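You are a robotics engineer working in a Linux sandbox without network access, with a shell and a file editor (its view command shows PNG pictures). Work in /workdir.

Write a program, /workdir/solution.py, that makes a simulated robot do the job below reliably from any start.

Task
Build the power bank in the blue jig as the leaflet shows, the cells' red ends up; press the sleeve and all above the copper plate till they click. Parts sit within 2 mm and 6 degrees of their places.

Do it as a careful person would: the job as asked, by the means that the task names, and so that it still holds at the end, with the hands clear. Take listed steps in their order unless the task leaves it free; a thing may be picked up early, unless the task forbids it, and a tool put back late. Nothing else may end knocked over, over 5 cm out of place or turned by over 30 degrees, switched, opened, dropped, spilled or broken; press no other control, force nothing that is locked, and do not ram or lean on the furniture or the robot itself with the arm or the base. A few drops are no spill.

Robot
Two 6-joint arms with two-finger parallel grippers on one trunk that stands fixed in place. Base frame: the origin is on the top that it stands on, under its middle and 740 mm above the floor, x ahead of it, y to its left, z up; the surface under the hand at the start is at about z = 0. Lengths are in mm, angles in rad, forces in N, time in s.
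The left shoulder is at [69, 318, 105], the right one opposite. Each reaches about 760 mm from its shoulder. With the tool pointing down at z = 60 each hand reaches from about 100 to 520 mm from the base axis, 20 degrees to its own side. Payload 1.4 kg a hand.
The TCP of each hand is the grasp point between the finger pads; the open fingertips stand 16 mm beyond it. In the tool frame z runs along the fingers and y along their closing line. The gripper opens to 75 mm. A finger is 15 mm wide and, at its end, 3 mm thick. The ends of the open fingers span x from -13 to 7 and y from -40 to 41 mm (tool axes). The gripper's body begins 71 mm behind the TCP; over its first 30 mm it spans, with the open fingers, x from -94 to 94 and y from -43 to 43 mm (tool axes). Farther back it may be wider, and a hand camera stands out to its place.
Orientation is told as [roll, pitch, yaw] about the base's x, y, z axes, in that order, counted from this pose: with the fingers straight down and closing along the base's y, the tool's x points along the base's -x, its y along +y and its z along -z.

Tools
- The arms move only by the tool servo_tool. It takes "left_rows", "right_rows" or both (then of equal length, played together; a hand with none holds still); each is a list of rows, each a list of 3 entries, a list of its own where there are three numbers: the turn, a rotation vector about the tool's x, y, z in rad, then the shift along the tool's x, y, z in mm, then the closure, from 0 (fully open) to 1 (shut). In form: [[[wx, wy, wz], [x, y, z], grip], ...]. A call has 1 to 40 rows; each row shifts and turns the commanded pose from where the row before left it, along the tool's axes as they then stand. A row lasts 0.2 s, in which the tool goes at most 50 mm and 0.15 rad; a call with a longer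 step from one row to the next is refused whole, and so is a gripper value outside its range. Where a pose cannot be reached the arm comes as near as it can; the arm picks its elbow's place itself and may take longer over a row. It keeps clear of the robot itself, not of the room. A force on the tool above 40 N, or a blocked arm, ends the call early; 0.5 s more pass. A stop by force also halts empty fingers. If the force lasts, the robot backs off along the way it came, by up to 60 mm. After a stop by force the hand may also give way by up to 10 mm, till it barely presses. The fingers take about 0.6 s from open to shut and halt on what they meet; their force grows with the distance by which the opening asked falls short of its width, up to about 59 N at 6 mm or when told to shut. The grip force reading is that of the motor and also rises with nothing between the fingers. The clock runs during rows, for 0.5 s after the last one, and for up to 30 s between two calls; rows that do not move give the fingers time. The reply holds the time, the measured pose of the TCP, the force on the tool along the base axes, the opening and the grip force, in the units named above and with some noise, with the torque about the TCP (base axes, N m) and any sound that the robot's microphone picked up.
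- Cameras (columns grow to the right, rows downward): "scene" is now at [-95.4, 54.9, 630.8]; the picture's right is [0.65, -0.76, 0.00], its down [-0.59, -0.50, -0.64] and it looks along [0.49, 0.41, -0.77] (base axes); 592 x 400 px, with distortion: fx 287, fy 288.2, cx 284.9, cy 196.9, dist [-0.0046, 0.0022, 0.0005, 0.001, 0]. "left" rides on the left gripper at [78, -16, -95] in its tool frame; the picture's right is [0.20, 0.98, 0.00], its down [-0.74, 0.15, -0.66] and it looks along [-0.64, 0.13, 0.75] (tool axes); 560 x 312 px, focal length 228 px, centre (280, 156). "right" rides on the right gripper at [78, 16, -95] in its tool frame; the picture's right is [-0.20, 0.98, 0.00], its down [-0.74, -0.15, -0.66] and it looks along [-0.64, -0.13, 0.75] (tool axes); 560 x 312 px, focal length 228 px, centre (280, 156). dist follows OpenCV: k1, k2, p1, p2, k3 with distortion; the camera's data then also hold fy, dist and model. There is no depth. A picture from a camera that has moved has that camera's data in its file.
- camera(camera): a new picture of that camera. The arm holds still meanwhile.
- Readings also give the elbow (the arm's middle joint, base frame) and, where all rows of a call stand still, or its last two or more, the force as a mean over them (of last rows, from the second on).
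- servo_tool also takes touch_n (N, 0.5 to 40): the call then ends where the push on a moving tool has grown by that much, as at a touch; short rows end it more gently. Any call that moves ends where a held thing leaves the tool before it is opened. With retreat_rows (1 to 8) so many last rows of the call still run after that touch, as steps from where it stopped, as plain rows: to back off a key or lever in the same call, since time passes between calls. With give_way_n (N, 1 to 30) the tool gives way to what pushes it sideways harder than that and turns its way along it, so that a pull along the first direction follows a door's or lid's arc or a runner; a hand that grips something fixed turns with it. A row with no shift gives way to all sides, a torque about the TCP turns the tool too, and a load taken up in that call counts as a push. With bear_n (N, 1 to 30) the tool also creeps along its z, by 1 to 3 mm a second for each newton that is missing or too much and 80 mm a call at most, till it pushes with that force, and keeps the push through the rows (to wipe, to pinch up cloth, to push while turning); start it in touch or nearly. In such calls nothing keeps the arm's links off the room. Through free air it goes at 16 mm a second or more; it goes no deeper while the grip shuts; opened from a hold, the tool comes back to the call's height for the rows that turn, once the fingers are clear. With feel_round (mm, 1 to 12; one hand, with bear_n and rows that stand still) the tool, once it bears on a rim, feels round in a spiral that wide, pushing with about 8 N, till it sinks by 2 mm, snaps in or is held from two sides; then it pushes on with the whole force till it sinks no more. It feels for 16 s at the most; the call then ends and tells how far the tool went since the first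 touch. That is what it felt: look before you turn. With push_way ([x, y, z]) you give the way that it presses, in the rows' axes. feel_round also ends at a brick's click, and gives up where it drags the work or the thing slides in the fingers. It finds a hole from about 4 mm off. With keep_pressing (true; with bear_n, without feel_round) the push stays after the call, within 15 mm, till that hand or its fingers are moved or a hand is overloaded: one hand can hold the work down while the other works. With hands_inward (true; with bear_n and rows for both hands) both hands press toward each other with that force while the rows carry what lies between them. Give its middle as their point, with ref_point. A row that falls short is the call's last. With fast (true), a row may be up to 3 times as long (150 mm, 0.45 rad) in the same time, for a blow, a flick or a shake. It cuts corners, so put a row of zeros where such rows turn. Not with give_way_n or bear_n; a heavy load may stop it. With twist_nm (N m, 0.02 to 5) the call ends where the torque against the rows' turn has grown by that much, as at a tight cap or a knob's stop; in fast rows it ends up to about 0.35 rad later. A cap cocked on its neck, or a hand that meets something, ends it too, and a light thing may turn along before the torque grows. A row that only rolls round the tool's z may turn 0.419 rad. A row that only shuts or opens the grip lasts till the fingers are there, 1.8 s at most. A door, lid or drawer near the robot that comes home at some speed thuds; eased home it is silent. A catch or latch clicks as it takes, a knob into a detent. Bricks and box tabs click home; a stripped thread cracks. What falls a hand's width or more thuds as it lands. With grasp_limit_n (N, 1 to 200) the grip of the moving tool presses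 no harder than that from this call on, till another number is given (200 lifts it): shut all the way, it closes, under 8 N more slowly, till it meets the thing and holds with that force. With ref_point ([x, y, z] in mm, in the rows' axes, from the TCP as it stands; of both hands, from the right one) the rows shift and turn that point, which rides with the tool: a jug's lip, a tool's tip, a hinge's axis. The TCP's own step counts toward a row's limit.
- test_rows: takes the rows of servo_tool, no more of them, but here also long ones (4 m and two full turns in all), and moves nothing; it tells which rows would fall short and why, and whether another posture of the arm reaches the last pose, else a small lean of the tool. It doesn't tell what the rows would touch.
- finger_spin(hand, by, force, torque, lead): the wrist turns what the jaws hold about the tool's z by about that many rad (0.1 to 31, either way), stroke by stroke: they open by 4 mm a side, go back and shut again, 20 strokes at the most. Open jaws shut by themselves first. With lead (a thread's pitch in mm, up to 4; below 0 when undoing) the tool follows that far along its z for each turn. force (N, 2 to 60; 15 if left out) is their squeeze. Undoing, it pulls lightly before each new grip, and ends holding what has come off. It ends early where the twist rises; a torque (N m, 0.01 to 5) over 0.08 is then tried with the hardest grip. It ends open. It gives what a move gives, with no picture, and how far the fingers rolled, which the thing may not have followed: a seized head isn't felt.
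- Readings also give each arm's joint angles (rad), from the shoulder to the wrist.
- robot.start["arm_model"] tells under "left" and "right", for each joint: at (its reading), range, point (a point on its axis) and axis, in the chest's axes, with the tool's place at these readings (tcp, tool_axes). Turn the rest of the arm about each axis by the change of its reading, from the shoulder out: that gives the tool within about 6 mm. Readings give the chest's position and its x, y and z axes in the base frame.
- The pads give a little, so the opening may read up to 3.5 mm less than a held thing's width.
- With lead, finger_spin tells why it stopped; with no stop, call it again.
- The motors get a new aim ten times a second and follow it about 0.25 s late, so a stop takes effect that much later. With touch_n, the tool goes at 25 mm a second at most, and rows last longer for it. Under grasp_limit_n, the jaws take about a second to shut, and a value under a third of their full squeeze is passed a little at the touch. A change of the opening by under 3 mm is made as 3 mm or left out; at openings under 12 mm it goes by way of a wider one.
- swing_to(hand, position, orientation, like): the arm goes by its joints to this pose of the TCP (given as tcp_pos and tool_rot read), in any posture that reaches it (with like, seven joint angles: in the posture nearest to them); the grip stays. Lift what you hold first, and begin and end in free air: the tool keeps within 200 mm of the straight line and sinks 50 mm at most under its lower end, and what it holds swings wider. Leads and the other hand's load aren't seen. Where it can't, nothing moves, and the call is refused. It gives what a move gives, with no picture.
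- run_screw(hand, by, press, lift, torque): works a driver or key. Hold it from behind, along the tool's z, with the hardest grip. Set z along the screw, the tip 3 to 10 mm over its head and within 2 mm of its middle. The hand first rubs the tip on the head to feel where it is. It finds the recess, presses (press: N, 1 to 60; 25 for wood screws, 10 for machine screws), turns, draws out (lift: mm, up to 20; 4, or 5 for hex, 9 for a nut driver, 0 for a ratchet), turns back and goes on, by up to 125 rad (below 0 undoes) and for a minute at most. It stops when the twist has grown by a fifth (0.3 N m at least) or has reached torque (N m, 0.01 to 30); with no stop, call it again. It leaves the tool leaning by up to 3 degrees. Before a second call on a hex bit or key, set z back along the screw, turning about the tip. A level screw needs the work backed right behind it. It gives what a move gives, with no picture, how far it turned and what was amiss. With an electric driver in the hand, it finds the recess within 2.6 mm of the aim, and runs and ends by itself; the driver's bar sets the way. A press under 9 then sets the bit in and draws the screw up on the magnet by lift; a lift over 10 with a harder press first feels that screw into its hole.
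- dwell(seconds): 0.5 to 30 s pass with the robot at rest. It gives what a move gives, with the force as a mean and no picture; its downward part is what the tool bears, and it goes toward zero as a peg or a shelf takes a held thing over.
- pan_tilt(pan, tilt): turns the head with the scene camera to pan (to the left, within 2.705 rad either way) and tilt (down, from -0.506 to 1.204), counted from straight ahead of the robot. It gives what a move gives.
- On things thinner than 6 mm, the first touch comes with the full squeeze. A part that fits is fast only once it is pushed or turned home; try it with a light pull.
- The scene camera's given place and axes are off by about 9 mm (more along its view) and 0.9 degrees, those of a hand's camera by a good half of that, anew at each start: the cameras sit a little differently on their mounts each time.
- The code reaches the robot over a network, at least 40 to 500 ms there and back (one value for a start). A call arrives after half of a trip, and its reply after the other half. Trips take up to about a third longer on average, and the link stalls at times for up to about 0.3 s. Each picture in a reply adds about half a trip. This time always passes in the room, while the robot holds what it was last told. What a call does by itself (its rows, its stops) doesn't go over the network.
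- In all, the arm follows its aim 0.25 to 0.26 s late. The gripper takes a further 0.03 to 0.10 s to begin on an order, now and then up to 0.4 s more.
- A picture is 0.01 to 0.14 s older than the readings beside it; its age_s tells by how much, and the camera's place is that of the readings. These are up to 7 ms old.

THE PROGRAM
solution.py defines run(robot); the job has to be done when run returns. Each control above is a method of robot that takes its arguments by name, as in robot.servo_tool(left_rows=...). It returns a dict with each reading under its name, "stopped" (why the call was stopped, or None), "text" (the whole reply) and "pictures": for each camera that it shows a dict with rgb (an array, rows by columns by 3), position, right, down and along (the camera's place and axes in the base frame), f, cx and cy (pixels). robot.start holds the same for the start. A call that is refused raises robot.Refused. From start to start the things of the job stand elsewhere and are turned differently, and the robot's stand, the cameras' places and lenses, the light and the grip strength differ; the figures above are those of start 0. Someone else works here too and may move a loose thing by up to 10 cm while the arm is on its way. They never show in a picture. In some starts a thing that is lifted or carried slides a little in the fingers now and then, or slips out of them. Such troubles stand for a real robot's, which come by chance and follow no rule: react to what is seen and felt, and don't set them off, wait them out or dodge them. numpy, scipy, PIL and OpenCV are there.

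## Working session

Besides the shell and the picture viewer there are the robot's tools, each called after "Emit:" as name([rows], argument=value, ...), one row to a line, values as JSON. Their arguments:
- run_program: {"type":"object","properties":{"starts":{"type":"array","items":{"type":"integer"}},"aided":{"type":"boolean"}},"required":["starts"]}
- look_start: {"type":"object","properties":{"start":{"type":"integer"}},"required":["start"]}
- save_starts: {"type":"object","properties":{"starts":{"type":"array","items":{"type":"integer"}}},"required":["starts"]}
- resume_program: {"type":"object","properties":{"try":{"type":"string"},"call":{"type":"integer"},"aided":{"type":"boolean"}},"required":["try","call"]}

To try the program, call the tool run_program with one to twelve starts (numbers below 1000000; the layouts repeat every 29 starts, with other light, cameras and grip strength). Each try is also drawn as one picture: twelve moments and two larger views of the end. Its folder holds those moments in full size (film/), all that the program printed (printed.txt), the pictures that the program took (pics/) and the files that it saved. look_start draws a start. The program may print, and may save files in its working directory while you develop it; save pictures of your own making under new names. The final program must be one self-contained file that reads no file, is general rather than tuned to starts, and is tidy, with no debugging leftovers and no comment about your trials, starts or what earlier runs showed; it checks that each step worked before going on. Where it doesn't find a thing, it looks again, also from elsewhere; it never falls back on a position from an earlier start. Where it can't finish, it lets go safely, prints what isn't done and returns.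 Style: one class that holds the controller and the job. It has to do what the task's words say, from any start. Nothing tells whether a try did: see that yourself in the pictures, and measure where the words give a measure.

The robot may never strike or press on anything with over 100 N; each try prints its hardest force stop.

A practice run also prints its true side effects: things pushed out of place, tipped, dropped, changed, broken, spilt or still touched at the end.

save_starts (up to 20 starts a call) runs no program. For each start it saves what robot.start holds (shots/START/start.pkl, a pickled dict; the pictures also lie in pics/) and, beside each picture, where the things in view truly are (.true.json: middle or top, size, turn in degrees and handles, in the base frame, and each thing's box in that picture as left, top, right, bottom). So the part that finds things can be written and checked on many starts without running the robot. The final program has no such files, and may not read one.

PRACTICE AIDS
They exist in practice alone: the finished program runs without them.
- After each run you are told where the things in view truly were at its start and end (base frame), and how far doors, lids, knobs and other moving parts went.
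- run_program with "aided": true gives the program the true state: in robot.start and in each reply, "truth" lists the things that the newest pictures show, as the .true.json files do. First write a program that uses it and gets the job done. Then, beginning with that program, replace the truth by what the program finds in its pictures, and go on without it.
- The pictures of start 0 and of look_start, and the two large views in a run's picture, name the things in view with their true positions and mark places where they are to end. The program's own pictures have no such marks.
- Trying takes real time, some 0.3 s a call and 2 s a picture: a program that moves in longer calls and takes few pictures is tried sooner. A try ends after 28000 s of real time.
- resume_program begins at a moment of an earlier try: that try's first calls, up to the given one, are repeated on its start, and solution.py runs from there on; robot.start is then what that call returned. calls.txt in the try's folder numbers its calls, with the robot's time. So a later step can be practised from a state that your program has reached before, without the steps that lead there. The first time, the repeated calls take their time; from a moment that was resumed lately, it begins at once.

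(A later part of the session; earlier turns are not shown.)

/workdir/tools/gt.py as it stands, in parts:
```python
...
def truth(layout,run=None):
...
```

```bash
cd /workdir && sed -n 88,135p src/20_vision.py; cat src/30_motion.py
```

```text
    def finger_edges(self, opening):
        """Edge rows of the open fingers' outline, in the tool frame."""
        rows = []
        for corners in self.finger_corners(opening):
            line = corners[[2, 1, 0, 0, 0, 1, 2], [1, 1, 1, 0, 3, 3, 3]]
            for first, second, count in zip(line, line[1:], (10, 14, 3, 6, 14, 8)):
                points = first + (np.arange(count)[:, None] + 0.5) / count * (second - first)
                tags = np.r_[unit(second - first), corners[1].mean(0) - (first + second) / 2,
                             list(COLOURS).index("finger"), 1, 0]
                rows.append(np.c_[points, np.tile(tags, (count, 1))])
        return np.vstack(rows)

    def edges_of(self, name, place, view):
        """Rows of point, tangent, way into the shape, colour, outline flag, layer for its edges."""
        rows = self.finger_edges(view.opening) if name == "fingers" else self.own_edges(name, place, view)
        rows[:, :9] = (rows[:, :9].reshape(-1, 3) @ place[:3, :3].T).reshape(-1, 9)
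        rows[:, :3] += place[:3, 3]
        return rows

    def own_edges(self, name, place, view):
        model, eye = self.models[name], carry(inverse(place), view.pose[:3, 3])
        scale = view.f / norm(eye - Z * model.top / 2)
        rims = model.rims[::int(max(1, 2.2 / (SPACING * scale)))]
        normal = np.c_[rims[:, 2:4], np.zeros(len(rims))]
        tangent, tags = np.cross(Z, normal), rims[:, 6:9]
        low, high = np.c_[rims[:, :2], rims[:, 4]], np.c_[rims[:, :2], rims[:, 5]]
        facing = (unit(eye - high) * normal).sum(1)
        wall = facing * (rims[:, 5] - rims[:, 4]) * scale
        above, under = eye[2] > rims[:, 5], (eye[2] < 0) & (rims[:, 4] == 0)
        upper = np.c_[high, tangent, np.where(above[:, None], -normal, -Z), tags]
        upper[(wall > 0) & above, 10] = 0
        lower = np.c_[low, tangent, np.where(wall[:, None] > 0, Z, -normal), tags]
        lower[(wall > 0) & under, 10] = 0
        rows = [upper[np.where(above, (wall <= 0) | (wall > 2.2), wall > 0)], lower[(wall > 0) | under]]
        posts = model.posts
        sight = unit(eye[:2] - posts[:, :2])
        after, before = (sight * posts[:, 2:4]).sum(1), (sight * posts[:, 9:11]).sum(1)
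        for post in posts[after * before < 0]:
            count = int(max(2, (post[5] - post[4]) * min(1 / SPACING, scale / 2.5)))
            inward = np.r_[-post[2:4] - post[9:11], 0]
            inward -= unit(np.r_[eye[:2] - post[:2], 0]) * (inward[:2] @ unit(eye[:2] - post[:2]))
            levels = post[4] + (post[5] - post[4]) * (np.arange(count) + 0.5) / count
            rows.append(np.c_[np.tile(post[:2], (count, 1)), levels,
                              np.tile(np.r_[Z, inward, post[6:9]], (count, 1))])
        return np.vstack(rows)

    # ------------------------------------------------------------------ pictures

    # ------------------------------------------------------------------ room

    @staticmethod
    def boxes_of(layers):
        """A shape as boxes: pose, half sizes, corner radius. A wide hollow leaves four walls."""
        hollow = [k for k in layers if k.kind == "hole" and k.length > 60 and k.low > 0]
        solids = [k for k in layers if k.kind == "solid"]
        for hole in hollow:
            body = solids.pop(0)
            end, side = (body.length - hole.length) / 2, (body.width - hole.width) / 2
            solids += [block("", end, body.width, 0, body.high, x) for x, _ in mirrored((body.length - end) / 2, 0)]
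            solids += [block("", body.length, side, 0, body.high, 0, y) for _, y in mirrored(0, (body.width - side) / 2)]
        return [(pose((k.x, k.y, (k.low + k.high) / 2)), np.array([k.length, k.width, k.high - k.low]) / 2, k.corner)
                for k in solids]

    @staticmethod
    def rod(start, end, radius):
        along = unit(end - start)
        across = unit(np.cross(along, (0.1, 0.9, 0.4)))
        place = pose((start + end) / 2, np.c_[across, np.cross(along, across), along])
        return place, np.array([radius, radius, norm(end - start) / 2 + radius]), radius

    def body_of(self, arm):
        """Boxes round an arm as it stands."""
        points, _, tool = self.true_chain(arm, arm.joints)
        return [self.rod(points[k], points[k + 1], 48) for k in (1, 2, 3)] + [
            (tool @ pose((-20, 0, -135)), np.array([75, 75, 75]), 20),
            (tool @ pose((75, 0, -100)), np.array([25, 35, 25]), 0),
            (tool @ pose((-25, 0, -25)), np.array([35, 55, 42]), 0)]

    def fixtures(self, arm):
        """Boxes for the mast, the arms' posts, the other arm, the wall and the leaflets."""
        boxes = [(pose((0, 0, 350)), (35, 35, 350), 35), (pose((0, 0, 8)), (55, 55, 14), 55)] + self.walls
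        for other in self.arms.values():
            boxes += [(pose(other.base + Z * 22), (38, 38, 22), 38), (pose(other.base + Z * 100), (52, 52, 58), 45)]
            boxes += [] if other is arm else self.body_of(other)
        return boxes

    @staticmethod
    def boxes(boxes):
        places, halves, corners = (np.array(column, float) for column in zip(*boxes))
        return Record(backs=np.linalg.inv(places), halves=halves, corners=corners)

    def obstacles(self, arm, skip=()):
        """All that an arm has to keep off, but for the table, as arrays for `distances`."""
        return self.boxes(self.fixtures(arm) + [(thing.pose @ place, half, corner) for thing in self.things if thing not in skip
                                                for place, half, corner in self.models[thing.name].boxes])

    @staticmethod
    def distances(boxes, balls):
        """How near the balls (rows of centre and radius) come to each box that is in their range."""
        def measure(chosen, points):
            backs, corners = boxes.backs[chosen], boxes.corners[chosen, None]
            beyond = np.abs(points @ backs[:, :3, :3].transpose(0, 2, 1) + backs[:, None, :3, 3]) - boxes.halves[chosen, None]
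            long, wide, high = beyond[..., 0] + corners, beyond[..., 1] + corners, beyond[..., 2]
            side = np.hypot(np.maximum(long, 0), np.maximum(wide, 0)) + np.minimum(np.maximum(long, wide), 0) - corners
            return np.hypot(np.maximum(side, 0), np.maximum(high, 0)) + np.minimum(np.maximum(side, high), 0)

        rough = measure(slice(None), balls[::12, :3]) - balls[::12, 3]
        near = rough.min(1) < 70
        return np.r_[(measure(near, balls[:, :3]) - balls[:, 3]).min(1, initial=99), 99]

    @staticmethod
    def finger_points():
        """Points on one finger's skin, densest at the tip."""
        points = []
        for level in (16, 13, 9, 5, 0, -5, -11, -18, -26, -34, -42, -51, -60, -69):
            front, back, inner, outer = (np.interp(-level, -FINGER[:, 0], FINGER[:, k]) for k in range(1, 5))
            count = int((front - back) / (3.5 + (16 - level) / 7)) + 2
            points += [(x, y, level) for x in np.linspace(front, back, count) for y in (inner, outer)]
        return np.array(points)

    def balls_of(self, arm, joints, opening, load=None):
        """Balls that cover the forearm, the hand and its load, which is a name and a pose in the tool."""
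        points, _, tool = self.true_chain(arm, joints)
        finger = self.skin + Y * opening / 2
        local = [finger, finger * (1, -1, 1)] + ([carry(load[1], self.models[load[0]].skin)] if load else [])
        fine = carry(tool, np.vstack(local))
        links = np.linspace(points[2], points[3], 6)
        axis = unit(np.cross(np.cross(points[3] - points[2], points[4] - points[3]), points[4] - points[3]))
        return np.vstack([np.c_[links, np.full(6, 45)], np.c_[points[4] + np.outer((-1, 0, 1), axis) * 45, [38] * 3],
                          np.c_[carry(tool, PALM[:, :3]), PALM[:, 3]], np.c_[fine, np.zeros(len(fine))]])

    def room(self, arm, joints, boxes, floor=0.0):
        """The clearance of an arm, with its fingers and load as they are, at other readings."""
        balls = self.balls_of(arm, joints, arm.opening, arm.held)
        return min(self.distances(boxes, balls).min(), (balls[:, 2] - balls[:, 3]).min() - floor)

    def slop(self, arm):
        """How far the fingertips may be from where the calibration puts them."""
        levers = self.levers(arm, arm.joints, self.tool_at(arm, arm.joints)[:3, 3])[3:, :13]
        return 2 * np.trace(levers @ self.doubt[arm.slot:, arm.slot:][:13, :13] @ levers.T) ** 0.5

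    def climb(self, arm, joints, height):
        """Readings that raise the hand till all of it is above a height, leaning it out where it must."""
        path, tool = [joints], self.tool_at(arm, joints)
        outward = unit((tool[:3, 3] - arm.base) * (1, 1, 0))
        lean = np.r_[np.cross(outward, Z) * 0.04, -1.5 * outward]
        while True:
            balls = self.balls_of(arm, path[-1], arm.opening, arm.held)
            missing = height - (balls[:, 2] - balls[:, 3]).min()
            if missing < 1:
                return path
            tool = nudge(tool, np.r_[0, 0, 0, 0, 0, min(missing, 12)])
            leaned = (nudge(tool, lean * k) for k in range(8))
            tool = next((place for place in leaned if self.reach(arm, place, 0.01) is not None), None)
            if tool is None or len(path) > 25:
                return None
            path.append(self.reach(arm, tool, 0.01))

    @staticmethod
    def line(start, end):
        """Readings evenly spaced from one posture to another, the first left out."""
        count = int(np.abs((end - start) * (1, 1, 0.8, 0.6, 0.5, 0.5)).max() / 0.015) + 1
        return list(np.linspace(start, end, count + 1)[1:])

    def thin(self, arm, path, step):
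        """As few readings of a path as keep each row under a step; the first is left out."""
        tools = [self.chain(arm, joints)[2] for joints in path]
        kept, last = [], tools[0]
        for joints, tool, following in zip(path[1:], tools[1:], tools[2:]):
            twist = gap(last, following)
            if max(norm(twist[:3]) * 320, norm(twist[3:])) > step:
                kept, last = kept + [joints], tool
        return kept + path[1:][-1:]

    def route(self, arm, goal):
        """A free path to a posture: up, across above all loose things and down. None if there is none."""
        boxes, slop = self.obstacles(arm), min(self.slop(arm), 30)

        def free(path, margin, floor=-50.0):
            return all(self.room(arm, joints, boxes, floor) > margin for joints in path)

        for height in CRUISE + slop + np.array([12, 45, 80]):
            ends = [self.climb(arm, joints, height) for joints in (arm.joints, goal)]
            if None in ends or not all(free(end[1:], min(self.room(arm, end[0], boxes), 5) - 2) for end in ends):
                continue
            start, end = ends[0][-1], ends[1][-1]
            margin = min(6 + slop, *(self.room(arm, joints, boxes, CRUISE) - 1 for joints in (start, end)))
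            for attempt in range(25):
                via = (start + end) / 2 + attempt ** 0.5 * self.chance.normal(0, 0.07, 6) * (1, 1, 1, 1, 1, 2)
                via = np.clip(via, JOINT_LOW + 0.03, JOINT_HIGH - 0.03)
                across = self.line(start, via) + self.line(via, end)
                if free(across[::-2], margin, CRUISE):
                    up, down = self.thin(arm, ends[0], 26), self.thin(arm, ends[1][::-1], 26)
                    return up + up[-1:] + self.thin(arm, [start] + across, 42) + [end][:len(down)] + down
        return None

    # ------------------------------------------------------------------ motion

    def read(self, reply):
        for name, arm in self.arms.items():
            axes = Rotation.from_euler("xyz", reply[f"{name}_tool_rot"]).as_matrix() @ DOWN
            arm.told = pose(reply[f"{name}_tcp_pos"], axes)
            arm.joints, arm.opening = self.joints_for(arm, arm.told), reply[f"{name}_opening"]

    def servo(self, arm, rows, **options):
        rows = [[[float(k) for k in row[:3]], [float(k) for k in row[3:]], float(arm.grip)] for row in rows]
        reply = self.robot.servo_tool(**{f"{arm.name}_rows": rows}, **options)
        self.read(reply)
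        if reply["stopped"] or "bear_n" in options:
            arm.goal, arm.slack, arm.trust = arm.joints, np.zeros(6), 1.0
        return reply

    def follow(self, arm, path, learn=True, **options):
        """Plays a path of readings, with commands that lead them by the joints' friction and sag.

        Returns whether it ran to its end."""
        rows, before = [], self.chain(arm, arm.goal + arm.slack + arm.sag)[2]
        lag = arm.trust * (arm.goal - arm.joints) * learn
        arm.sag = arm.sag + lag
        arm.trust = 0.7 if np.abs(path[-1] - arm.goal).max() > 0.2 else max(0.2, arm.trust / (1 + arm.trust))
        for joints in path:
            arm.slack = np.clip(arm.slack + 2 * (joints - arm.goal), -FRICTION, FRICTION)
            arm.goal = joints
            twist = gap(before, self.chain(arm, joints + arm.slack + arm.sag)[2])
            count = int(max(norm(twist[:3]) / 0.148, norm(twist[3:]) / 49)) + 1
            for _ in range(count):
                rows.append((twist.reshape(2, 3) @ before[:3, :3]).ravel() / count)
                before = nudge(before, twist / count)
        return not any(self.servo(arm, rows[first:first + 40], **options)["stopped"] for first in range(0, len(rows), 40))

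    def glide(self, arm, tool, step=10.0, **options):
        """Takes the tool straight to a true pose; False if that is out of reach or it is stopped."""
        start = self.tool_at(arm, arm.goal)
        twist = gap(start, tool)
        count = int(max(norm(twist[:3]) * 150, norm(twist[3:])) / step) + 1
        path = [self.reach(arm, nudge(start, twist * k / count), 0.0) for k in range(1, count + 1)]
        return all(joints is not None for joints in path) and self.follow(arm, path, **options)

    def set_fingers(self, arm, opening, **options):
        arm.grip = float(np.clip(1 - opening / 75, 0, 1))
        return self.servo(arm, np.zeros((1, 6)), **options)

    def travel(self, arm, goal):
        """Takes the arm to a posture by a free path; False if there is none or it is stopped."""
        path = self.route(arm, goal)
        return path is not None and self.follow(arm, path)

    def park(self, arm):
        if np.abs(arm.joints - PARK).max() > 0.05 and not (arm.studied and self.travel(arm, PARK)):
            self.follow(arm, self.thin(arm, [arm.joints] + self.line(arm.joints, PARK), 42))
```

```bash
cd /workdir && cat src/40_survey.py
```

```text
    # ------------------------------------------------------------------ things

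    def add(self, name, place, loft=0.3, wobble=0.0, built=False, free=100.0):
        """Enters a thing, with the doubt in its height, tilt and place. Records compare by their number."""
        self.count += 1
        self.things.append(Record(number=self.count, name=name, pose=place, level=place[2, 3], loft=loft,
                                  wobble=wobble, free=free, proof=1.0, built=built, slot=None, looks=0))
        return self.things[-1]

    def middle(self, thing):
        return carry(thing.pose, Z * self.models[thing.name].top / 2)

    def around(self, thing=None):
        """The other things, as shapes that may hide one."""
        posts = [("post", pose(place)) for place in [np.zeros(3)] + [arm.base for arm in self.arms.values()]]
        return posts + [(other.name, other.pose) for other in self.things if other is not thing and other.name not in ("tray", "foot")]

    def missing(self):
        """The names of the parts of which too few are known for sure."""
        names = [thing.name for thing in self.things if thing.proof >= SURE]
        return [name for name in PARTS if names.count(name) < (CELLS if name == "cell" else 1)]

    def loose(self, name=None):
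        return [thing for thing in self.things if not thing.built and name in (None, thing.name)]

    def tall(self):
        """The names of the loose parts that could be in the hand's way wherever someone puts them."""
        return [thing.name for thing in self.loose() if self.models[thing.name].top > 20]

    def look(self, arm):
        view = self.view_of(arm.name, self.robot.camera(camera=arm.name)["pictures"][arm.name])
        view.joints, view.opening = self.joints_for(arm, view.told @ inverse(arm.mount)), arm.opening
        arm.joints = view.joints
        self.place_view(view)
        self.mask_fingers(view)
        return view

    def shows(self, view, point, limit=360):
        pixel, ray = self.project(view, point), point - view.pose[:3, 3]
        inside = (pixel > -15).all() and (pixel < np.array(view.free.shape[::-1]) + 15).all()
        return inside and norm(ray) < limit and ray @ view.pose[:3, 2] > 40

    def sight(self, view, thing, least=3.0):
        """Looks for a known thing in a view, as far round its place as that is in doubt."""
        parts, doubt = [(thing.name, np.eye(4))], self.doubt_in(view, thing)
        reach = 2.5 * np.sqrt(np.diag(doubt)[3:].max())
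        others = self.before(view, parts, thing.pose, self.around(thing), reach)
        first, widths = thing.pose, (2, 1, 0.6)
        if max(reach, least) > 3:
            swing = 0 if self.models[thing.name].radius < 15 else min(2.5 * doubt[2, 2] ** 0.5, 0.25)
            doubt = doubt + spread(0, least / 2, least / 2, 0)
            first = self.locate(view, parts, first, doubt, np.clip(reach, least, 70), swing, others).pose
            widths = (3, 2, 1, 0.6) if reach > 20 else widths
        found = self.grade(view, parts, self.fit(view, parts, thing.pose, doubt, others, first, widths), others)
        nearness = np.clip((400 - norm(self.middle(thing) - view.pose[:3, 3])) / 170, 0, 1)
        found.proof = max(found.quality - self.models[thing.name].fair, -0.2) * nearness * np.clip(2 * found.share - 0.7, 0, 1)
        return found

    def review(self, view, things):
        """Sights things in a view; what it confirms gains proof and serves the calibration."""
        for thing in things:
            if self.shows(view, self.middle(thing)):
                found = self.sight(view, thing, 20 if thing.name == "foot" else 3)
                self.say("  sight", thing.name, thing.number, found.score, found.fill, found.quality, found.share, gap(thing.pose, found.pose)[2:] * [57, 1, 1, 1])
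                thing.proof = min(thing.proof + found.proof * (not thing.built), 1.0)
                if (found.share > 0.4 or found.count > 60) and found.quality > self.models[thing.name].fair + 0.03:
                    self.note(view, thing, found)
                elif found.share > 0.5 and not thing.built:
                    view.denied.append(thing)
                if thing.proof < 0:
                    self.things.remove(thing)
        if view.seen:
            self.calibrate()
            self.place_view(view)

    def cover(self, view, mask, points, margin=2):
        """Blanks the hull of some points in a mask of the view."""
        points = points[(points - view.pose[:3, 3]) @ view.pose[:3, 2] > 15]
        if len(points) > 2:
            hull = cv2.convexHull(np.int32(np.rint(self.project(view, points))))
            cv2.fillConvexPoly(mask, hull, 0)
            cv2.polylines(mask, [hull], True, 0, 2 * margin)

    def unexplained(self, view, name, colour):
        """A mask of where in a view a patch of a colour may tell of another part of one kind."""
        mask, corners = view.free.copy(), np.array(list(itertools.product((-1, 1), repeat=3)))
        for place, half, _ in self.fixtures(self.arms[view.camera]) if colour in NEUTRAL else ():
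            if max(half) < 400:
                edges = np.linspace(corners * (1, 1, -1), corners, 8).reshape(-1, 3)
                self.cover(view, mask, carry(place, edges * half * (0.85, 0.85, 1)), 0)
        for thing in self.things:
            model = self.models[thing.name]
            rival = thing.name != name and model.radius * model.top < 300 and not thing.built
            solid = thing.name not in BEARERS or thing.name == "foot" and colour == "black"
            if solid and thing.proof >= SURE and not rival and thing not in view.denied:
                self.cover(view, mask, carry(thing.pose, model.skin))
        return mask

    def blobs(self, view, colour, mask, least=6):
        """The pixels of each patch of a colour, the largest first."""
        patches = np.uint8(self.colour_map(view, colour) > 0.6) & mask
        if colour == "grey":
            patches = cv2.morphologyEx(patches, cv2.MORPH_OPEN, np.ones((7, 7)))
        count, labels, stats, _ = cv2.connectedComponentsWithStats(patches)
        large = sorted((k for k in range(1, count) if stats[k, 4] >= least), key=lambda k: -stats[k, 4])
        return [np.argwhere(labels == k)[:, ::-1] for k in large[:40]]

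    def tipped(self, name, point, yaw, tilt=np.pi / 2):
        """The pose of a round part that rests with its middle over a point and its top tilted toward a yaw."""
        model = self.models[name]
        height = (model.half[0] - 1) * np.sin(tilt) + model.top / 2 * np.cos(tilt)
        return flat(*point, yaw) @ pose(Z * height, turn(Y * tilt)) @ pose(-Z * model.top / 2)

    def guesses(self, view, name, blob, height):
        """The poses that a patch suggests for a part, each with how far to search in yaw."""
        part = PARTS[name]
        spot = self.unproject(view, blob.mean(0), part.level + height)[:2]
        points = np.array([self.unproject(view, pixel, part.level + min(height, 9))[:2] for pixel in blob[::len(blob) // 60 + 1]])
        axis, centre = np.linalg.eigh(np.cov(points.T))[1][:, 1], (*points.mean(0), 0)
        yaw = np.arctan2(axis[1], axis[0])
        if part.turns:
            yaw -= np.pi / 2 * (name == "port cover")
            swing = np.pi / 2 if height > 15 else 0.35
            return [(flat(*spot, part.level, yaw + k * np.pi), swing) for k in range(3 - part.turns)]
        places = [flat(*spot)]
        if height < 40:
            places += [self.tipped(name, centre, yaw + k * np.pi / 5) for k in range(0, 10, 5 if name == "cell" else 1)]
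        if name == "indicator":
            places += [self.tipped(name, centre, k * np.pi / 3, 0.6) for k in range(6)]
        return [(place, 0) for place in places]

    def on_table(self, point):
        return (-60 < point[0] < self.jig.pose[0, 3] + 340 and -400 < point[1] - self.jig.pose[1, 3] < 560
                and self.distances(self.boxes(self.walls), np.r_[point[:2], 5, 0][None]).min() > -8)

    def discover(self, view, name):
        """Looks for more parts of one kind in the unexplained parts of a view."""
        part, model = PARTS[name], self.models[name]
        for colour, height, size in part.cues:
            mask = self.unexplained(view, name, colour)
            for blob in self.blobs(view, colour, mask):
                spot = self.unproject(view, blob.mean(0), part.level + height)
                ray = spot - view.pose[:3, 3]
                extent = np.sqrt(len(blob) * (unit(ray) @ view.pose[:3, 2]) ** 3) * norm(ray) / view.f
                if not (0.5 < extent / size < 1.7 and norm(ray) < 330 and self.on_table(spot)) or self.lookup(mask, blob).mean() < 0.5:
                    continue
                self.try_out(view, name, self.guesses(view, name, blob, height), 4 if model.radius < 15 else 10 + height / 3, mask)

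    def try_out(self, view, name, guesses, reach, mask):
        """Fits the most promising guesses at a part and claims the best of them."""
        model, parts = self.models[name], [(name, np.eye(4))]
        small = model.radius < 15 and name != "cell"
        loft, wobble = (4.0, 4.0) if small else (1.0 if PARTS[name].level else 0.3, 0.0)
        others = self.before(view, parts, guesses[0][0], self.around(), 40)
        others = [other for other in others if other[0] != name or norm(gap(other[1], guesses[0][0])[3:]) > 12]
        offers = [offer for place, swing in guesses
                  for offer in self.search(view, parts, place, reach, swing, others)[:3 if swing else 1]]
        fits = [self.grade(view, parts, self.fit(view, parts, place, spread(wobble + 0.3, 20, 10, loft + 0.7), others), others)
                for score, place in sorted(offers, key=lambda offer: -offer[0])[:4] if score > 0.15]
        fits = sorted((found for found in fits if found.share > 0.6), key=lambda found: -found.quality)
        self.say("  guess", name, [(round(float(f.quality), 2), f.pose[:3, 3].round(), float(f.pose[2, 2].round(1))) for f in fits[:2]])
        for found in fits[:3]:
            if found.quality > max(model.fair + 0.05, 0.8 * fits[0].quality) and self.claim(name, found.pose, loft, wobble):
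                self.cover(view, mask, carry(found.pose, model.skin))

    def rested(self, name, place, level):
        """The pose on a level support that is nearest to a fitted one."""
        tilt = np.arccos(np.clip(place[2, 2], -1, 1))
        if tilt < (0.42 if name == "indicator" else 0.9):
            return flat(*place[:2, 3], level, yaw_of(place))
        middle = carry(place, Z * self.models[name].top / 2)
        return self.tipped(name, (*middle[:2], level), np.arctan2(place[1, 2], place[0, 2]), tilt if tilt < 0.9 else np.pi / 2)

    def weigh(self, thing):
        """A thing's fits in all kept views that show it, and the proof that they add up to."""
        fits = [(view, self.sight(view, thing)) for view in self.views if self.shows(view, self.middle(thing))]
        return fits, sum(found.proof for _, found in fits)

    def clash(self, first, second):
        """Whether two things would take up the same room."""
        small, large = sorted((first, second), key=lambda thing: self.models[thing.name].radius)
        if large.name == "tray" and small.name != "tray" or large.name in BEARERS and self.models[small.name].radius < 15:
            return False
        model = self.models[large.name]
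        beyond = np.abs(carry(inverse(large.pose), self.middle(small)) - Z * model.top / 2) - np.r_[model.half, model.top / 2 + 10]
        return beyond.max() < 0.4 * min(self.models[small.name].half)

    def claim(self, name, place, loft, wobble):
        """Enters a newly fitted part, unless the kept views deny it or favour another in its room."""
        known = self.things
        thing = self.add(name, self.rested(name, place, PARTS[name].level), loft, wobble)
        rivals = [other for other in known[:-1] if self.clash(thing, other)]
        self.things = rest = [other for other in known[:-1] if other not in rivals]
        fits, proof = self.weigh(thing)
        if proof < 0.03 or any(other.built or self.weigh(other)[1] > proof - 0.02 for other in rivals):
            self.things = known[:-1]
            return False
        self.things, thing.proof = rest + [thing], min(proof, 1.0)
        for other in rivals:
            other.proof = -1
        for view, found in fits:
            if found.proof > 0:
                self.note(view, thing, found)
        self.calibrate(1)
        self.say("  NEW", name, thing.number, proof, self.middle(thing), thing.pose[2, 2], [(o.name, o.number) for o in rivals])
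        return True

    def scan(self, view):
        """Takes from a view all that it tells of the arm's errors and of the things on the table."""
        large = [thing for thing in self.things if self.models[thing.name].radius > 30]
        small = [thing for thing in self.things if thing not in large]
        self.review(view, large)
        self.review(view, small)
        self.views = self.views[-24:] + [view]
        self.interest *= 1 - 0.85 * self.coverage(view, self.table, True)
        for name in sorted({*self.missing(), *self.tall(), *(thing.name for thing in view.denied)}, key=lambda name: -self.models[name].radius * self.models[name].top):
            self.discover(view, name)
        for kept in self.views:
            self.place_view(kept)
        for first, second in itertools.combinations(self.things, 2):
            if first.name == second.name and min(first.proof, second.proof) >= 0 and self.clash(first, second):
                weaker = min(first, second, key=lambda thing: thing.proof + thing.built)
                weaker.proof = -1
                self.things.remove(weaker)

    # ------------------------------------------------------------------ survey

    def find_jig(self, views):
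        fits = []
        for view in views:
            for blob in self.blobs(view, "blue", view.free, 250)[:6]:
                place = self.unproject(view, blob.mean(0), 10)
                if 100 < place[0] < 450:
                    fits.append(self.locate(view, [("jig", np.eye(4))], flat(*place[:2], 0, -np.pi / 2),
                                            spread(1, 10, 20, 8), 25, 0.2))
        best = max(fits, key=lambda found: found.score * found.share, default=None)
        if best is None or best.score < 0.25:
            return None
        return self.add("jig", flat(*best.pose[:2, 3], 0, yaw_of(best.pose)), 0.1, built=True)

    def find_walls(self, views, margin):
        """Boxes for the wall at the table's left end and for the leaflets that lean at its back."""
        x, y = self.jig.pose[:2, 3]
        ahead, across = np.arange(x + 170, x + 400, 2.0), np.arange(y - 1000, y + 800, 4.0)
        grid = np.dstack([*np.meshgrid(ahead, across, indexing="ij"), np.zeros((len(ahead), len(across)))])
        maps = {colour: np.max([cv2.remap(self.colour_map(view, colour), np.float32(self.project(view, grid)), None, cv2.INTER_LINEAR)
                                for view in views], 0) > 0.5 for colour in ("paper", "wood")}
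        wall = max(across[maps["wood"].mean(0) > 0.3].max(initial=0), y + 450)
        boxes = [(pose((0, wall - margin + 500, 0)), (2000, 500, 2000), 0)]
        paper = cv2.morphologyEx(np.uint8(maps["paper"] & (across < wall - 30)), cv2.MORPH_OPEN, np.ones((2, 2)))
        count, labels, stats, _ = cv2.connectedComponentsWithStats(cv2.morphologyEx(paper, cv2.MORPH_CLOSE, np.ones((9, 9))))
        for label in np.flatnonzero((stats[:, 2] > 40) & (stats[:, 1] + stats[:, 3] == len(ahead)) & (np.arange(count) > 0)):
            hull = cv2.convexHull(np.argwhere(labels == label)[:, ::-1])
            sheet = cv2.fillConvexPoly(np.zeros_like(paper), hull, 1) > 0
            foot = np.where(sheet.any(0), ahead[sheet.argmax(0)], np.inf)
            front = foot < np.percentile(foot[sheet.any(0)], 25) + 14
            slope, offset = np.polyfit(across[front], foot[front], 1)
            low, high = across[front][[0, -1]]
            place = flat(offset + slope * (low + high) / 2, (low + high) / 2, 0, -slope) @ pose(axes=turn(Y * LEAFLET_LEAN))
            boxes.append((place @ pose((60 - margin, 0, 140)), (60, (high - low) / 2 + margin + 5, 200), 0))
        return boxes

    def viewpoint(self, arm, target, distance):
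        """A random posture, or None, from which the camera has a point in front of the fingers."""
        outward = unit((target - arm.base) * (1, 1, 0))
        spot = carry(self.mount_of(arm), unit(np.array([0, -0.28, 1])) * distance)
        yaw, lean, roll = self.chance.uniform((-1.7, -0.3, -0.25), (1.7, 0.8, 0.25))
        axes = turn(np.cross(outward, Z) * lean) @ turn(outward * roll) @ turn(Z * (np.arctan2(*outward[1::-1]) + yaw)) @ DOWN
        return self.reach(arm, pose(target - axes @ spot, axes), 0.08)

    def sight_fingers(self, view):
        free, view.free = view.free, np.ones_like(view.free)
        parts, doubt = [("fingers", np.eye(4))], spread(0.8, 0.8, 6, 6)
        fits = [self.fit(view, parts, view.tool, doubt, first=first, widths=(3, 2, 1, 0.6))
                for _, first in self.search(view, parts, view.tool, 14, 0, axes=view.pose[:3, :3])]
        found, view.free = max(fits, key=lambda found: found.score), free
        if found.score > 0.5:
            self.note(view, None, found)

    def study(self, arm):
        """Calibrates an arm on pictures of the jig and of its own fingers, which it returns."""
        views, target = [], self.jig.pose[:3, 3]
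        for distance in (330, 270, 230, 200, 200):
            boxes, margin = self.obstacles(arm), min(self.slop(arm), 45) + 8
            postures = []
            for extra in np.repeat(np.arange(0, 200, 20), 60):
                joints = self.viewpoint(arm, target, distance + extra)
                if joints is not None and self.room(arm, joints, boxes, CRUISE - 5) > margin:
                    postures.append(joints)
                    if len(postures) == (25 if views else 1):
                        break
            postures.sort(key=lambda joints: -min([norm((joints - view.joints) * (2, 1, 1, 1, 2, 0.6)) for view in views] + [9]))
            if any(self.travel(arm, joints) for joints in postures[:4]):
                views.append(self.look(arm))
                self.learn(views[-1])
        arm.last, arm.studied = views[-1], True
        return views

    def learn(self, view):
        self.sight_fingers(view)
        found = self.sight(view, self.jig)
        if found.quality > 0.27 and found.share > 0.4:
            self.note(view, self.jig, found)
        self.calibrate(3)

    def rescan(self, view):
        """Scans a view that was taken before its arm was calibrated."""
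        self.place_view(view)
        self.mask_fingers(view)
        view.seen[:] = [seen for seen in view.seen if not seen.thing]
        self.sightings = [sighting for sighting in self.sightings if sighting.seen]
        self.scan(view)

    def coverage(self, view, points, exact=False):
        """How well a view shows each point of the table, from 0 to 1; exactly, with what hides them."""
        rays = points - view.pose[:3, 3]
        pixels = self.project(view, points)
        shown = ((pixels > 12) & (pixels < np.array(view.free.shape[::-1]) - 12)).all(1)
        shown &= (self.lookup(view.free, pixels) > 0) & (-rays[:, 2] > 0.5 * norm(rays)) & (rays @ view.pose[:3, 2] > 50)
        for name, place in self.around() if exact else ():
            if self.models[name].radius > 30 and self.models[name].top > 20:
                chosen = shown & (norm(points[:, :2] - place[:2, 3]) > 20)
                shown[chosen] = ~self.hides(name, place, view.pose[:3, 3], points[chosen])
        return shown * np.clip((360 - norm(rays)) / 130, 0, 1)


    def best_views(self, arm, points, interest):
        """The postures of an arm that show most of what is of interest, each with its worth."""
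        boxes, offers = self.obstacles(arm), []
        for target in points[self.chance.choice(len(points), 300, p=interest / interest.sum())]:
            joints = self.viewpoint(arm, target, self.chance.uniform(170, 280))
            if joints is not None:
                view = Record(pose=self.tool_at(arm, joints) @ self.mount_of(arm), f=arm.last.f, centre=arm.last.centre, free=arm.last.free)
                offers.append((self.coverage(view, points) @ interest, joints, view))
        offers.sort(key=lambda offer: -offer[0])
        free = (offer for offer in offers if self.room(arm, offer[1], boxes, CRUISE - 10) > 10)
        return [(self.coverage(view, points, True) @ interest, arm, joints) for _, joints, view in itertools.islice(free, 6)]

    def use(self, arm):
        """Parks the other arm."""
        for other in self.arms.values():
            if other is not arm:
                self.park(other)
        self.busy = arm

    def explore(self, names, limit=40):
        """Looks at the least known parts of the table until no part of these names is missing."""
        for _ in range(limit):
            if not set(names) & set(self.missing()):
                break
            doubtful = [thing for thing in self.loose() if thing.proof < SURE and thing.name in self.missing()]
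            points = np.vstack([self.table] + [self.middle(thing) + Z * self.models[thing.name].top / 4 for thing in doubtful])
            interest = np.r_[self.interest, [(20 + 200 * thing.proof) * 0.5 ** thing.looks for thing in doubtful]] + 1e-6
            offers = [offer for arm in self.arms.values() for offer in self.best_views(arm, points, interest)]
            for worth, arm, joints in sorted(offers, key=lambda offer: -offer[0] * (1.5 if offer[1] is self.busy else 1)):
                self.use(arm)
                if self.travel(arm, joints):
                    break
            view = self.look(self.busy)
            self.say("explore", self.busy.name, worth, self.interest.sum(), self.missing(), [(t.name, round(float(t.proof), 2)) for t in doubtful])
            for thing in doubtful:
                thing.looks += self.coverage(view, self.middle(thing)[None])[0]
            self.scan(view)
        return not set(names) & set(self.missing())

    def anchor(self, scenes, margin):
        """Gives the scene camera's views their poses by the large known things, and finds the walls anew."""
        parts = [(thing.name, inverse(self.jig.pose) @ thing.pose) for thing in self.things if self.models[thing.name].radius > 30]
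        for view in scenes:
            found = self.locate(view, parts, self.jig.pose, spread(1, 1, 12, 10), 30, 0.0)
            found = self.fit(view, parts, self.jig.pose, spread(1, 1, 12, 10), first=found.pose)
            self.say("anchor", found.score, gap(self.jig.pose, found.pose) * [57, 57, 57, 1, 1, 1])
            if found.score > 0.25:
                view.pose = self.jig.pose @ inverse(found.pose) @ view.pose
        self.walls = self.find_walls(scenes, margin)

    def find_furniture(self, scenes):
        """Enters the rack beside the jig and the tray under the plates, which low fingers could meet."""
        found = max((self.locate(view, [("rack", np.eye(4))], self.jig.pose @ flat(-185, 15), spread(0.3, 20, 50, 0.5), 80, 0.4, self.around())
                     for view in scenes), key=lambda found: found.score * found.share)
        self.say("rack", found.score, found.quality, found.pose[:3, 3])
        if found.score > 0.35:
            self.add("rack", self.rested("rack", found.pose, 0), built=True)
        for plate in self.loose("copper plate")[:1]:
            yaw = wrap(yaw_of(plate.pose) + np.pi / 2, np.pi) - np.pi / 2
            self.add("tray", flat(*plate.pose[:2, 3], 0, yaw) @ flat(35, 0), built=True)

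    def survey(self):
        """Finds the jig, calibrates both arms and finds all parts; False if there is no jig."""
        for arm in self.arms.values():
            self.park(arm)
        scenes = []
        for pans in ((0.55, -0.45), (0.1, 1.0, -0.9)):
            for pan in pans if not self.jig else ():
                self.robot.pan_tilt(pan=pan, tilt=0.95)
                scenes.append(self.view_of("scene", self.robot.camera(camera="scene")["pictures"]["scene"]))
            self.jig = self.jig or self.find_jig(scenes)
        if not self.jig:
            return False
        x, y = self.jig.pose[:2, 3]
        self.walls = self.find_walls(scenes, 25)
        self.table = np.array([(a, b, 10) for a in np.arange(-15, x + 300, 15) for b in np.arange(y - 370, y + 520, 15) if self.on_table((a, b))], float)
        self.interest = np.exp(-norm(self.table - (x + 40, y + 40, 10)) / 400)
        views = []
        for arm in sorted(self.arms.values(), key=lambda arm: -norm(arm.base - self.jig.pose[:3, 3])):
            self.use(arm)
            views += self.study(arm)
        for arm in self.arms.values():
            self.add("foot", pose(arm.base), 0.5, built=True, free=0.01)
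        for view in views[::-1]:
            self.rescan(view)
        self.anchor(scenes, 8)
        self.explore(PARTS)
        self.anchor(scenes, 3)
        self.find_furniture(scenes)
        return True
```

```bash
cd /workdir && cat dev/mixin.py dev/vis.py tools/build.py src/60_job.py src/90_run.py; ls tools runs; cat tools/rep4.sh; cat tools/gt.py
```

```text
# ---- dev only
import pickle, time, os, traceback
np.set_printoptions(precision=2, suppress=True, linewidth=200)
class Tap:
    def __init__(s, robot): s.r = robot; s.start = robot.start; s.Refused = robot.Refused; s.log = [('start', {}, robot.start)]; s.n = globals().get('CALL0', 0); s.pic = 0; s.out = open('log.txt', 'w')
    def __getattr__(s, name):
        def f(**kw):
            r = getattr(s.r, name)(**kw); s.n += 1; s.log.append((name, kw, r))
            if name == 'camera': s.pic += 1; print('   #%d PIC %d %s' % (s.n, s.pic, kw['camera']), file=s.out, flush=True)
            if name == 'servo_tool':
                h = 'left' if 'left_rows' in kw else 'right'; o = {k: v for k, v in kw.items() if 'rows' not in k}
                odd = {k: v for k, v in r.items() if not k.startswith(('left_', 'right_', 'chest', 'head', 'text', 'clock', 'pictures', 'stopped', 'truth')) and 'allow a turn' not in k}
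                if r['stopped'] or odd or o: print('   #%d %s n=%d %s pos %s F %s op %s %s %s' % (s.n, h[0], len(kw[h + '_rows']), o, r[h + '_tcp_pos'], r[h + '_force'], r[h + '_opening'], r['stopped'] or '', odd or ''), file=s.out, flush=True)
            return r
        return f
def _say(self, *a): print(*[round(float(x), 2) if isinstance(x, (float, np.floating)) else x for x in a], file=self.robot.out, flush=True)
PowerBank.say = _say
def _mark(self, tag):
    d = {k: v for k, v in self.__dict__.items() if k not in ('robot', 'models')}
    for a in self.arms.values():
        if a.last: a.last.maps = {}
    d['views'] = []
    pickle.dump(d, open('state_%d.pkl' % self.robot.n, 'wb')); self.say('== MARK', self.robot.n, tag, 'cpu %.0f' % time.process_time(), 'wall %.0f' % (time.time() - T0))
PowerBank.mark = _mark
def run(robot):
    global T0
    T0 = time.time(); tap = Tap(robot); job = PowerBank(tap)
    try:
        if globals().get('STATE'):
            job.__dict__.update(pickle.load(open(STATE, 'rb')))
        job.build()
    except Exception:
        print(traceback.format_exc()[-1200:]); traceback.print_exc(file=tap.out)
    job.mark('end'); pickle.dump(tap.log, open('log.pkl', 'wb'))
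import sys,pickle,numpy as np,cv2,glob,os,time
exec(''.join(open(f).read() for f in sorted(glob.glob('/workdir/src/[0-9]*.py'))))
np.set_printoptions(precision=2,suppress=True,linewidth=170)
I4=np.eye(4)
VERB=[0]
def _say(self,*a):
    if VERB[0]: print(*[round(float(x),2) if isinstance(x,(float,np.floating)) else x for x in a])
PowerBank.say=_say;PowerBank.mark=lambda s,t:None
def rundir(run): return glob.glob(f'/workdir/runs/{run}*')[0]
def getlog(run): return pickle.load(open(rundir(run)+'/log.pkl','rb'))
def V(run=None,state=None):
    st=getlog(run)[0][2] if run else pickle.load(open('/workdir/shots/11/start.pkl','rb'))
    v=PowerBank(Record(start=st))
    if state:
        fs=sorted(glob.glob(rundir(run)+'/state_*.pkl'),key=lambda f:int(f.split('_')[-1][:-4]))
        v.__dict__.update(pickle.load(open(fs[-1] if state=='last' else rundir(run)+f'/state_{state}.pkl','rb')))
    return v
def loadviews(v,run,scene=False,only=None):
    L=getlog(run);last=L[0][2];out=[];k=0
    for n,kw,r in L:
        if 'clock' in r: last=r
        if n=='camera':
            k+=1
            if only and k not in only: continue
            for h,p in r['pictures'].items():
                if h=='scene' and not scene: continue
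                w=v.view_of(h,p);w.name=f'{run[:3]}/{k}';w.k=k;w.truth=r.get('truth')
                if h!='scene':
                    arm=v.arms[h];w.joints=v.joints_for(arm,w.told@inverse(arm.mount));w.opening=last[h+'_opening'];v.place_view(w)
                out.append(w)
    return out
def overlay(v,view,fits,sc=3,pad=25,box=None,gam=.75,title='',dots=True,full=False):
    px=np.vstack(([] if full else [f.seen.pixels for f in fits if f.count]) or [np.array([[0,0],[599,399]])])
    lo=np.maximum(px.min(0)-pad,0).astype(int);hi=np.minimum(px.max(0)+pad,view.free.shape[::-1]).astype(int)
    if box: sc=min(box[0]/(hi[0]-lo[0]),box[1]/(hi[1]-lo[1]))
    im=(255*np.clip(view.image[lo[1]:hi[1],lo[0]:hi[0]]/235,0,1)**gam).astype(np.uint8)[...,::-1]
    im=cv2.resize(im,None,fx=sc,fy=sc,interpolation=cv2.INTER_CUBIC)
    for f in fits:
        if not f.count or not dots: continue
        for p,w in zip(f.seen.pixels,f.pull):
            cv2.circle(im,tuple(np.rint(((p-lo+.5)*sc-.5)*16).astype(int)),14 if sc>1.6 else 6,(0,255,0) if w>.25 else (255,0,255),-1,cv2.LINE_AA,4)
    if view.camera!='scene': im=im[::-1,::-1].copy()
    cv2.putText(im,title,(3,12),0,.42,(0,255,255))
    return im
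def tile(ims,cols,out='/workdir/view/a.png'):
    w=max(i.shape[1] for i in ims);h=max(i.shape[0] for i in ims)
    M=np.zeros((h*((len(ims)+cols-1)//cols),w*cols,3),np.uint8)
    for k,i in enumerate(ims): M[k//cols*h:k//cols*h+i.shape[0],k%cols*w:k%cols*w+i.shape[1]]=i
    cv2.imwrite(out,M)
def upgrade(v):
    for h,a in v.arms.items():
        if len(a.errors)==16: a.errors=np.r_[a.errors[:10],0,0,0,a.errors[10:]];a.slot=ERRORS*(h=='right')
    for s in v.sightings:
        for x in s.seen: x.trust=1
    v.calibrate(1);v.calibrate(1);v.calibrate(6);return v
"""build.py [final] [resume=RUN:CALL] [extra.py]"""
import sys,glob
s=''.join(open(f).read() for f in sorted(glob.glob('/workdir/src/[0-9]*.py')))
a=sys.argv[1:]
if 'final' in a:
    import re
    s=re.sub(r'(?m)^ *self\.(say|mark)\(.*\n','',s)
else:
    s+=open('/workdir/dev/mixin.py').read()
    for o in a:
        if o.startswith('resume='):
            r,c=o[7:].split(':');s+=f"\nSTATE={glob.glob('/workdir/runs/'+r+'*')[0]+'/state_'+c+'.pkl'!r};CALL0={c}\n"
        if o.endswith('.py'): s+='\n'+open(o).read()
open('/workdir/solution.py','w').write(s);compile(s,'s','exec');print(len(s.splitlines()),'lines')
    def build(self):
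        self.survey()
        self.say([(t.name, self.middle(t).round().tolist(), round(float(t.proof), 2)) for t in self.things])

def run(robot):
    PowerBank(robot).build()
runs:
002_start1
004_start11
005_start11
006_start11
007_start11
007_start12
007_start16
008_start11
009_start11
009_start41
010_start40
011_start35
011_start47
011_start48
011_start54
012_start29
012_start31
012_start48
012_start54

tools:
armfit.py
ba2.py
build.py
crop.py
eba.py
eba0.py
fingerfit.py
fingermask.py
gt.py
jerr.py
kin0.py
mont.py
ortho.py
orthoshots.py
rep.py
rep4.sh
rep5.sh
replay.py
segs.py
sfm.py
tones.py
truths.py
walls.py
cd /workdir;(python tools/replay.py 012_start29 012_start31 > /tmp/a.txt & python tools/replay.py 012_start48 012_start54 > /tmp/b.txt; wait; cat /tmp/a.txt /tmp/b.txt | grep -v -E "walls|ERR")
import json,glob,pickle,numpy as np
NAME={'round cell':'cell','copper contact plate':'copper plate','outer sleeve':'sleeve','charging board':'board','charge indicator':'indicator','torch module':'torch','button cap':'button'}
def truth(layout,run=None):
    T={}
    def put(L):
        for t in L:
            p=t['centre'];n=NAME.get(t['name'],t['name']);T.setdefault((n,round(p[0]/4),round(p[1]/4)) if n=='cell' else n,(n,np.array(p,float),t))
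    for f in glob.glob(f'/workdir/shots/{layout%29}/pics/*.true.json'):
        d=json.load(open(f));put(d if isinstance(d,list) else d['things'])
    for r in ([run] if run else []):
        for n,k,rep in pickle.load(open(r+'/log.pkl','rb')): put(rep.get('truth') or [])
    out=[]
    for n,p,t in T.values():
        if not any(n==m and np.linalg.norm(p-q)<6 for m,q,_ in out): out.append((n,p,t))
    return out
```

View /workdir/start0/pics/000_scene.png

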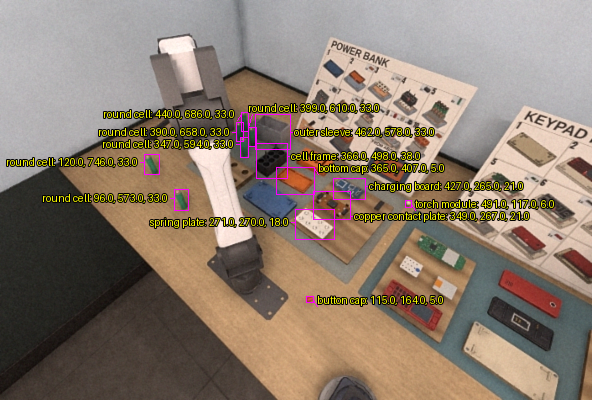

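```bash
cd /workdir && ls shots | tr '\n' ' '; ls runs/012_start29 runs/012_start29/pics | head -60; python - <<'E'
import sys; sys.path.insert(0,'tools')
from gt import truth
for n,p,t in truth(0,'runs/012_start29'): print(n,p,t.get('size'),t.get('yaw'),t.get('tilt'))
E
```

```text
0 1 10 11 12 13 14 15 16 17 18 19 2 20 21 22 23 24 25 26 27 28 3 4 5 6 7 8 9 runs/012_start29:
calls.txt
film
film.png
log.pkl
log.txt
pics
printed.txt
solution.py
state_51.pkl

runs/012_start29/pics:
000_left.json
000_left.png
000_right.json
000_right.png
000_scene.json
000_scene.png
005_scene.json
005_scene.png
007_scene.json
007_scene.png
010_right.json
010_right.png
013_right.json
013_right.png
016_right.json
016_right.png
018_right.json
018_right.png
020_right.json
020_right.png
024_left.json
024_left.png
027_left.json
027_left.png
029_left.json
029_left.png
031_left.json
031_left.png
034_left.json
034_left.png
037_left.json
037_left.png
039_left.json
039_left.png
042_left.json
042_left.png
044_left.json
044_left.png
047_left.json
047_left.png
050_left.json
050_left.png
052_left.json
052_left.png
055_left.json
055_left.png
058_left.json
058_left.png
bottom cap [365. 407.   5.] [100.0, 56.0, 10.0] -87.0 0
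spring plate [271. 270.  18.] [89.0, 45.0, 5.0] -92.0 0
cell frame [366. 498.  38.] [89.0, 45.0, 75.0] 179.0 0
cell [440. 686.  33.] [18.0, 18.0, 65.0] 8.0 0
cell [390. 658.  33.] [18.0, 18.0, 65.0] -31.0 0
cell [ 96. 573.  33.] [18.0, 18.0, 65.0] 85.0 0
cell [151. 509.  33.] [18.0, 18.0, 65.0] -12.0 0
cell [399. 610.  33.] [18.0, 18.0, 65.0] -20.0 0
cell [347. 594.  33.] [18.0, 18.0, 65.0] 9.0 0
cell [120. 746.  33.] [18.0, 18.0, 65.0] 31.0 0
copper plate [349. 267.  21.] [89.0, 45.0, 10.0] -92.0 0
sleeve [462. 578.  33.] [100.0, 56.0, 65.0] -82.0 0
board [427. 265.  21.] [80.0, 40.0, 10.0] -92.0 0
indicator [159. 454.   6.] [20.0, 20.0, 12.0] 107.0 0
torch [491. 117.   6.] [13.0, 13.0, 12.0] -108.0 0
button [115. 164.   5.] [10.0, 10.0, 14.0] -119.0 90
cell [151. 399.  33.] [18.0, 18.0, 65.0] 14.0 0
```

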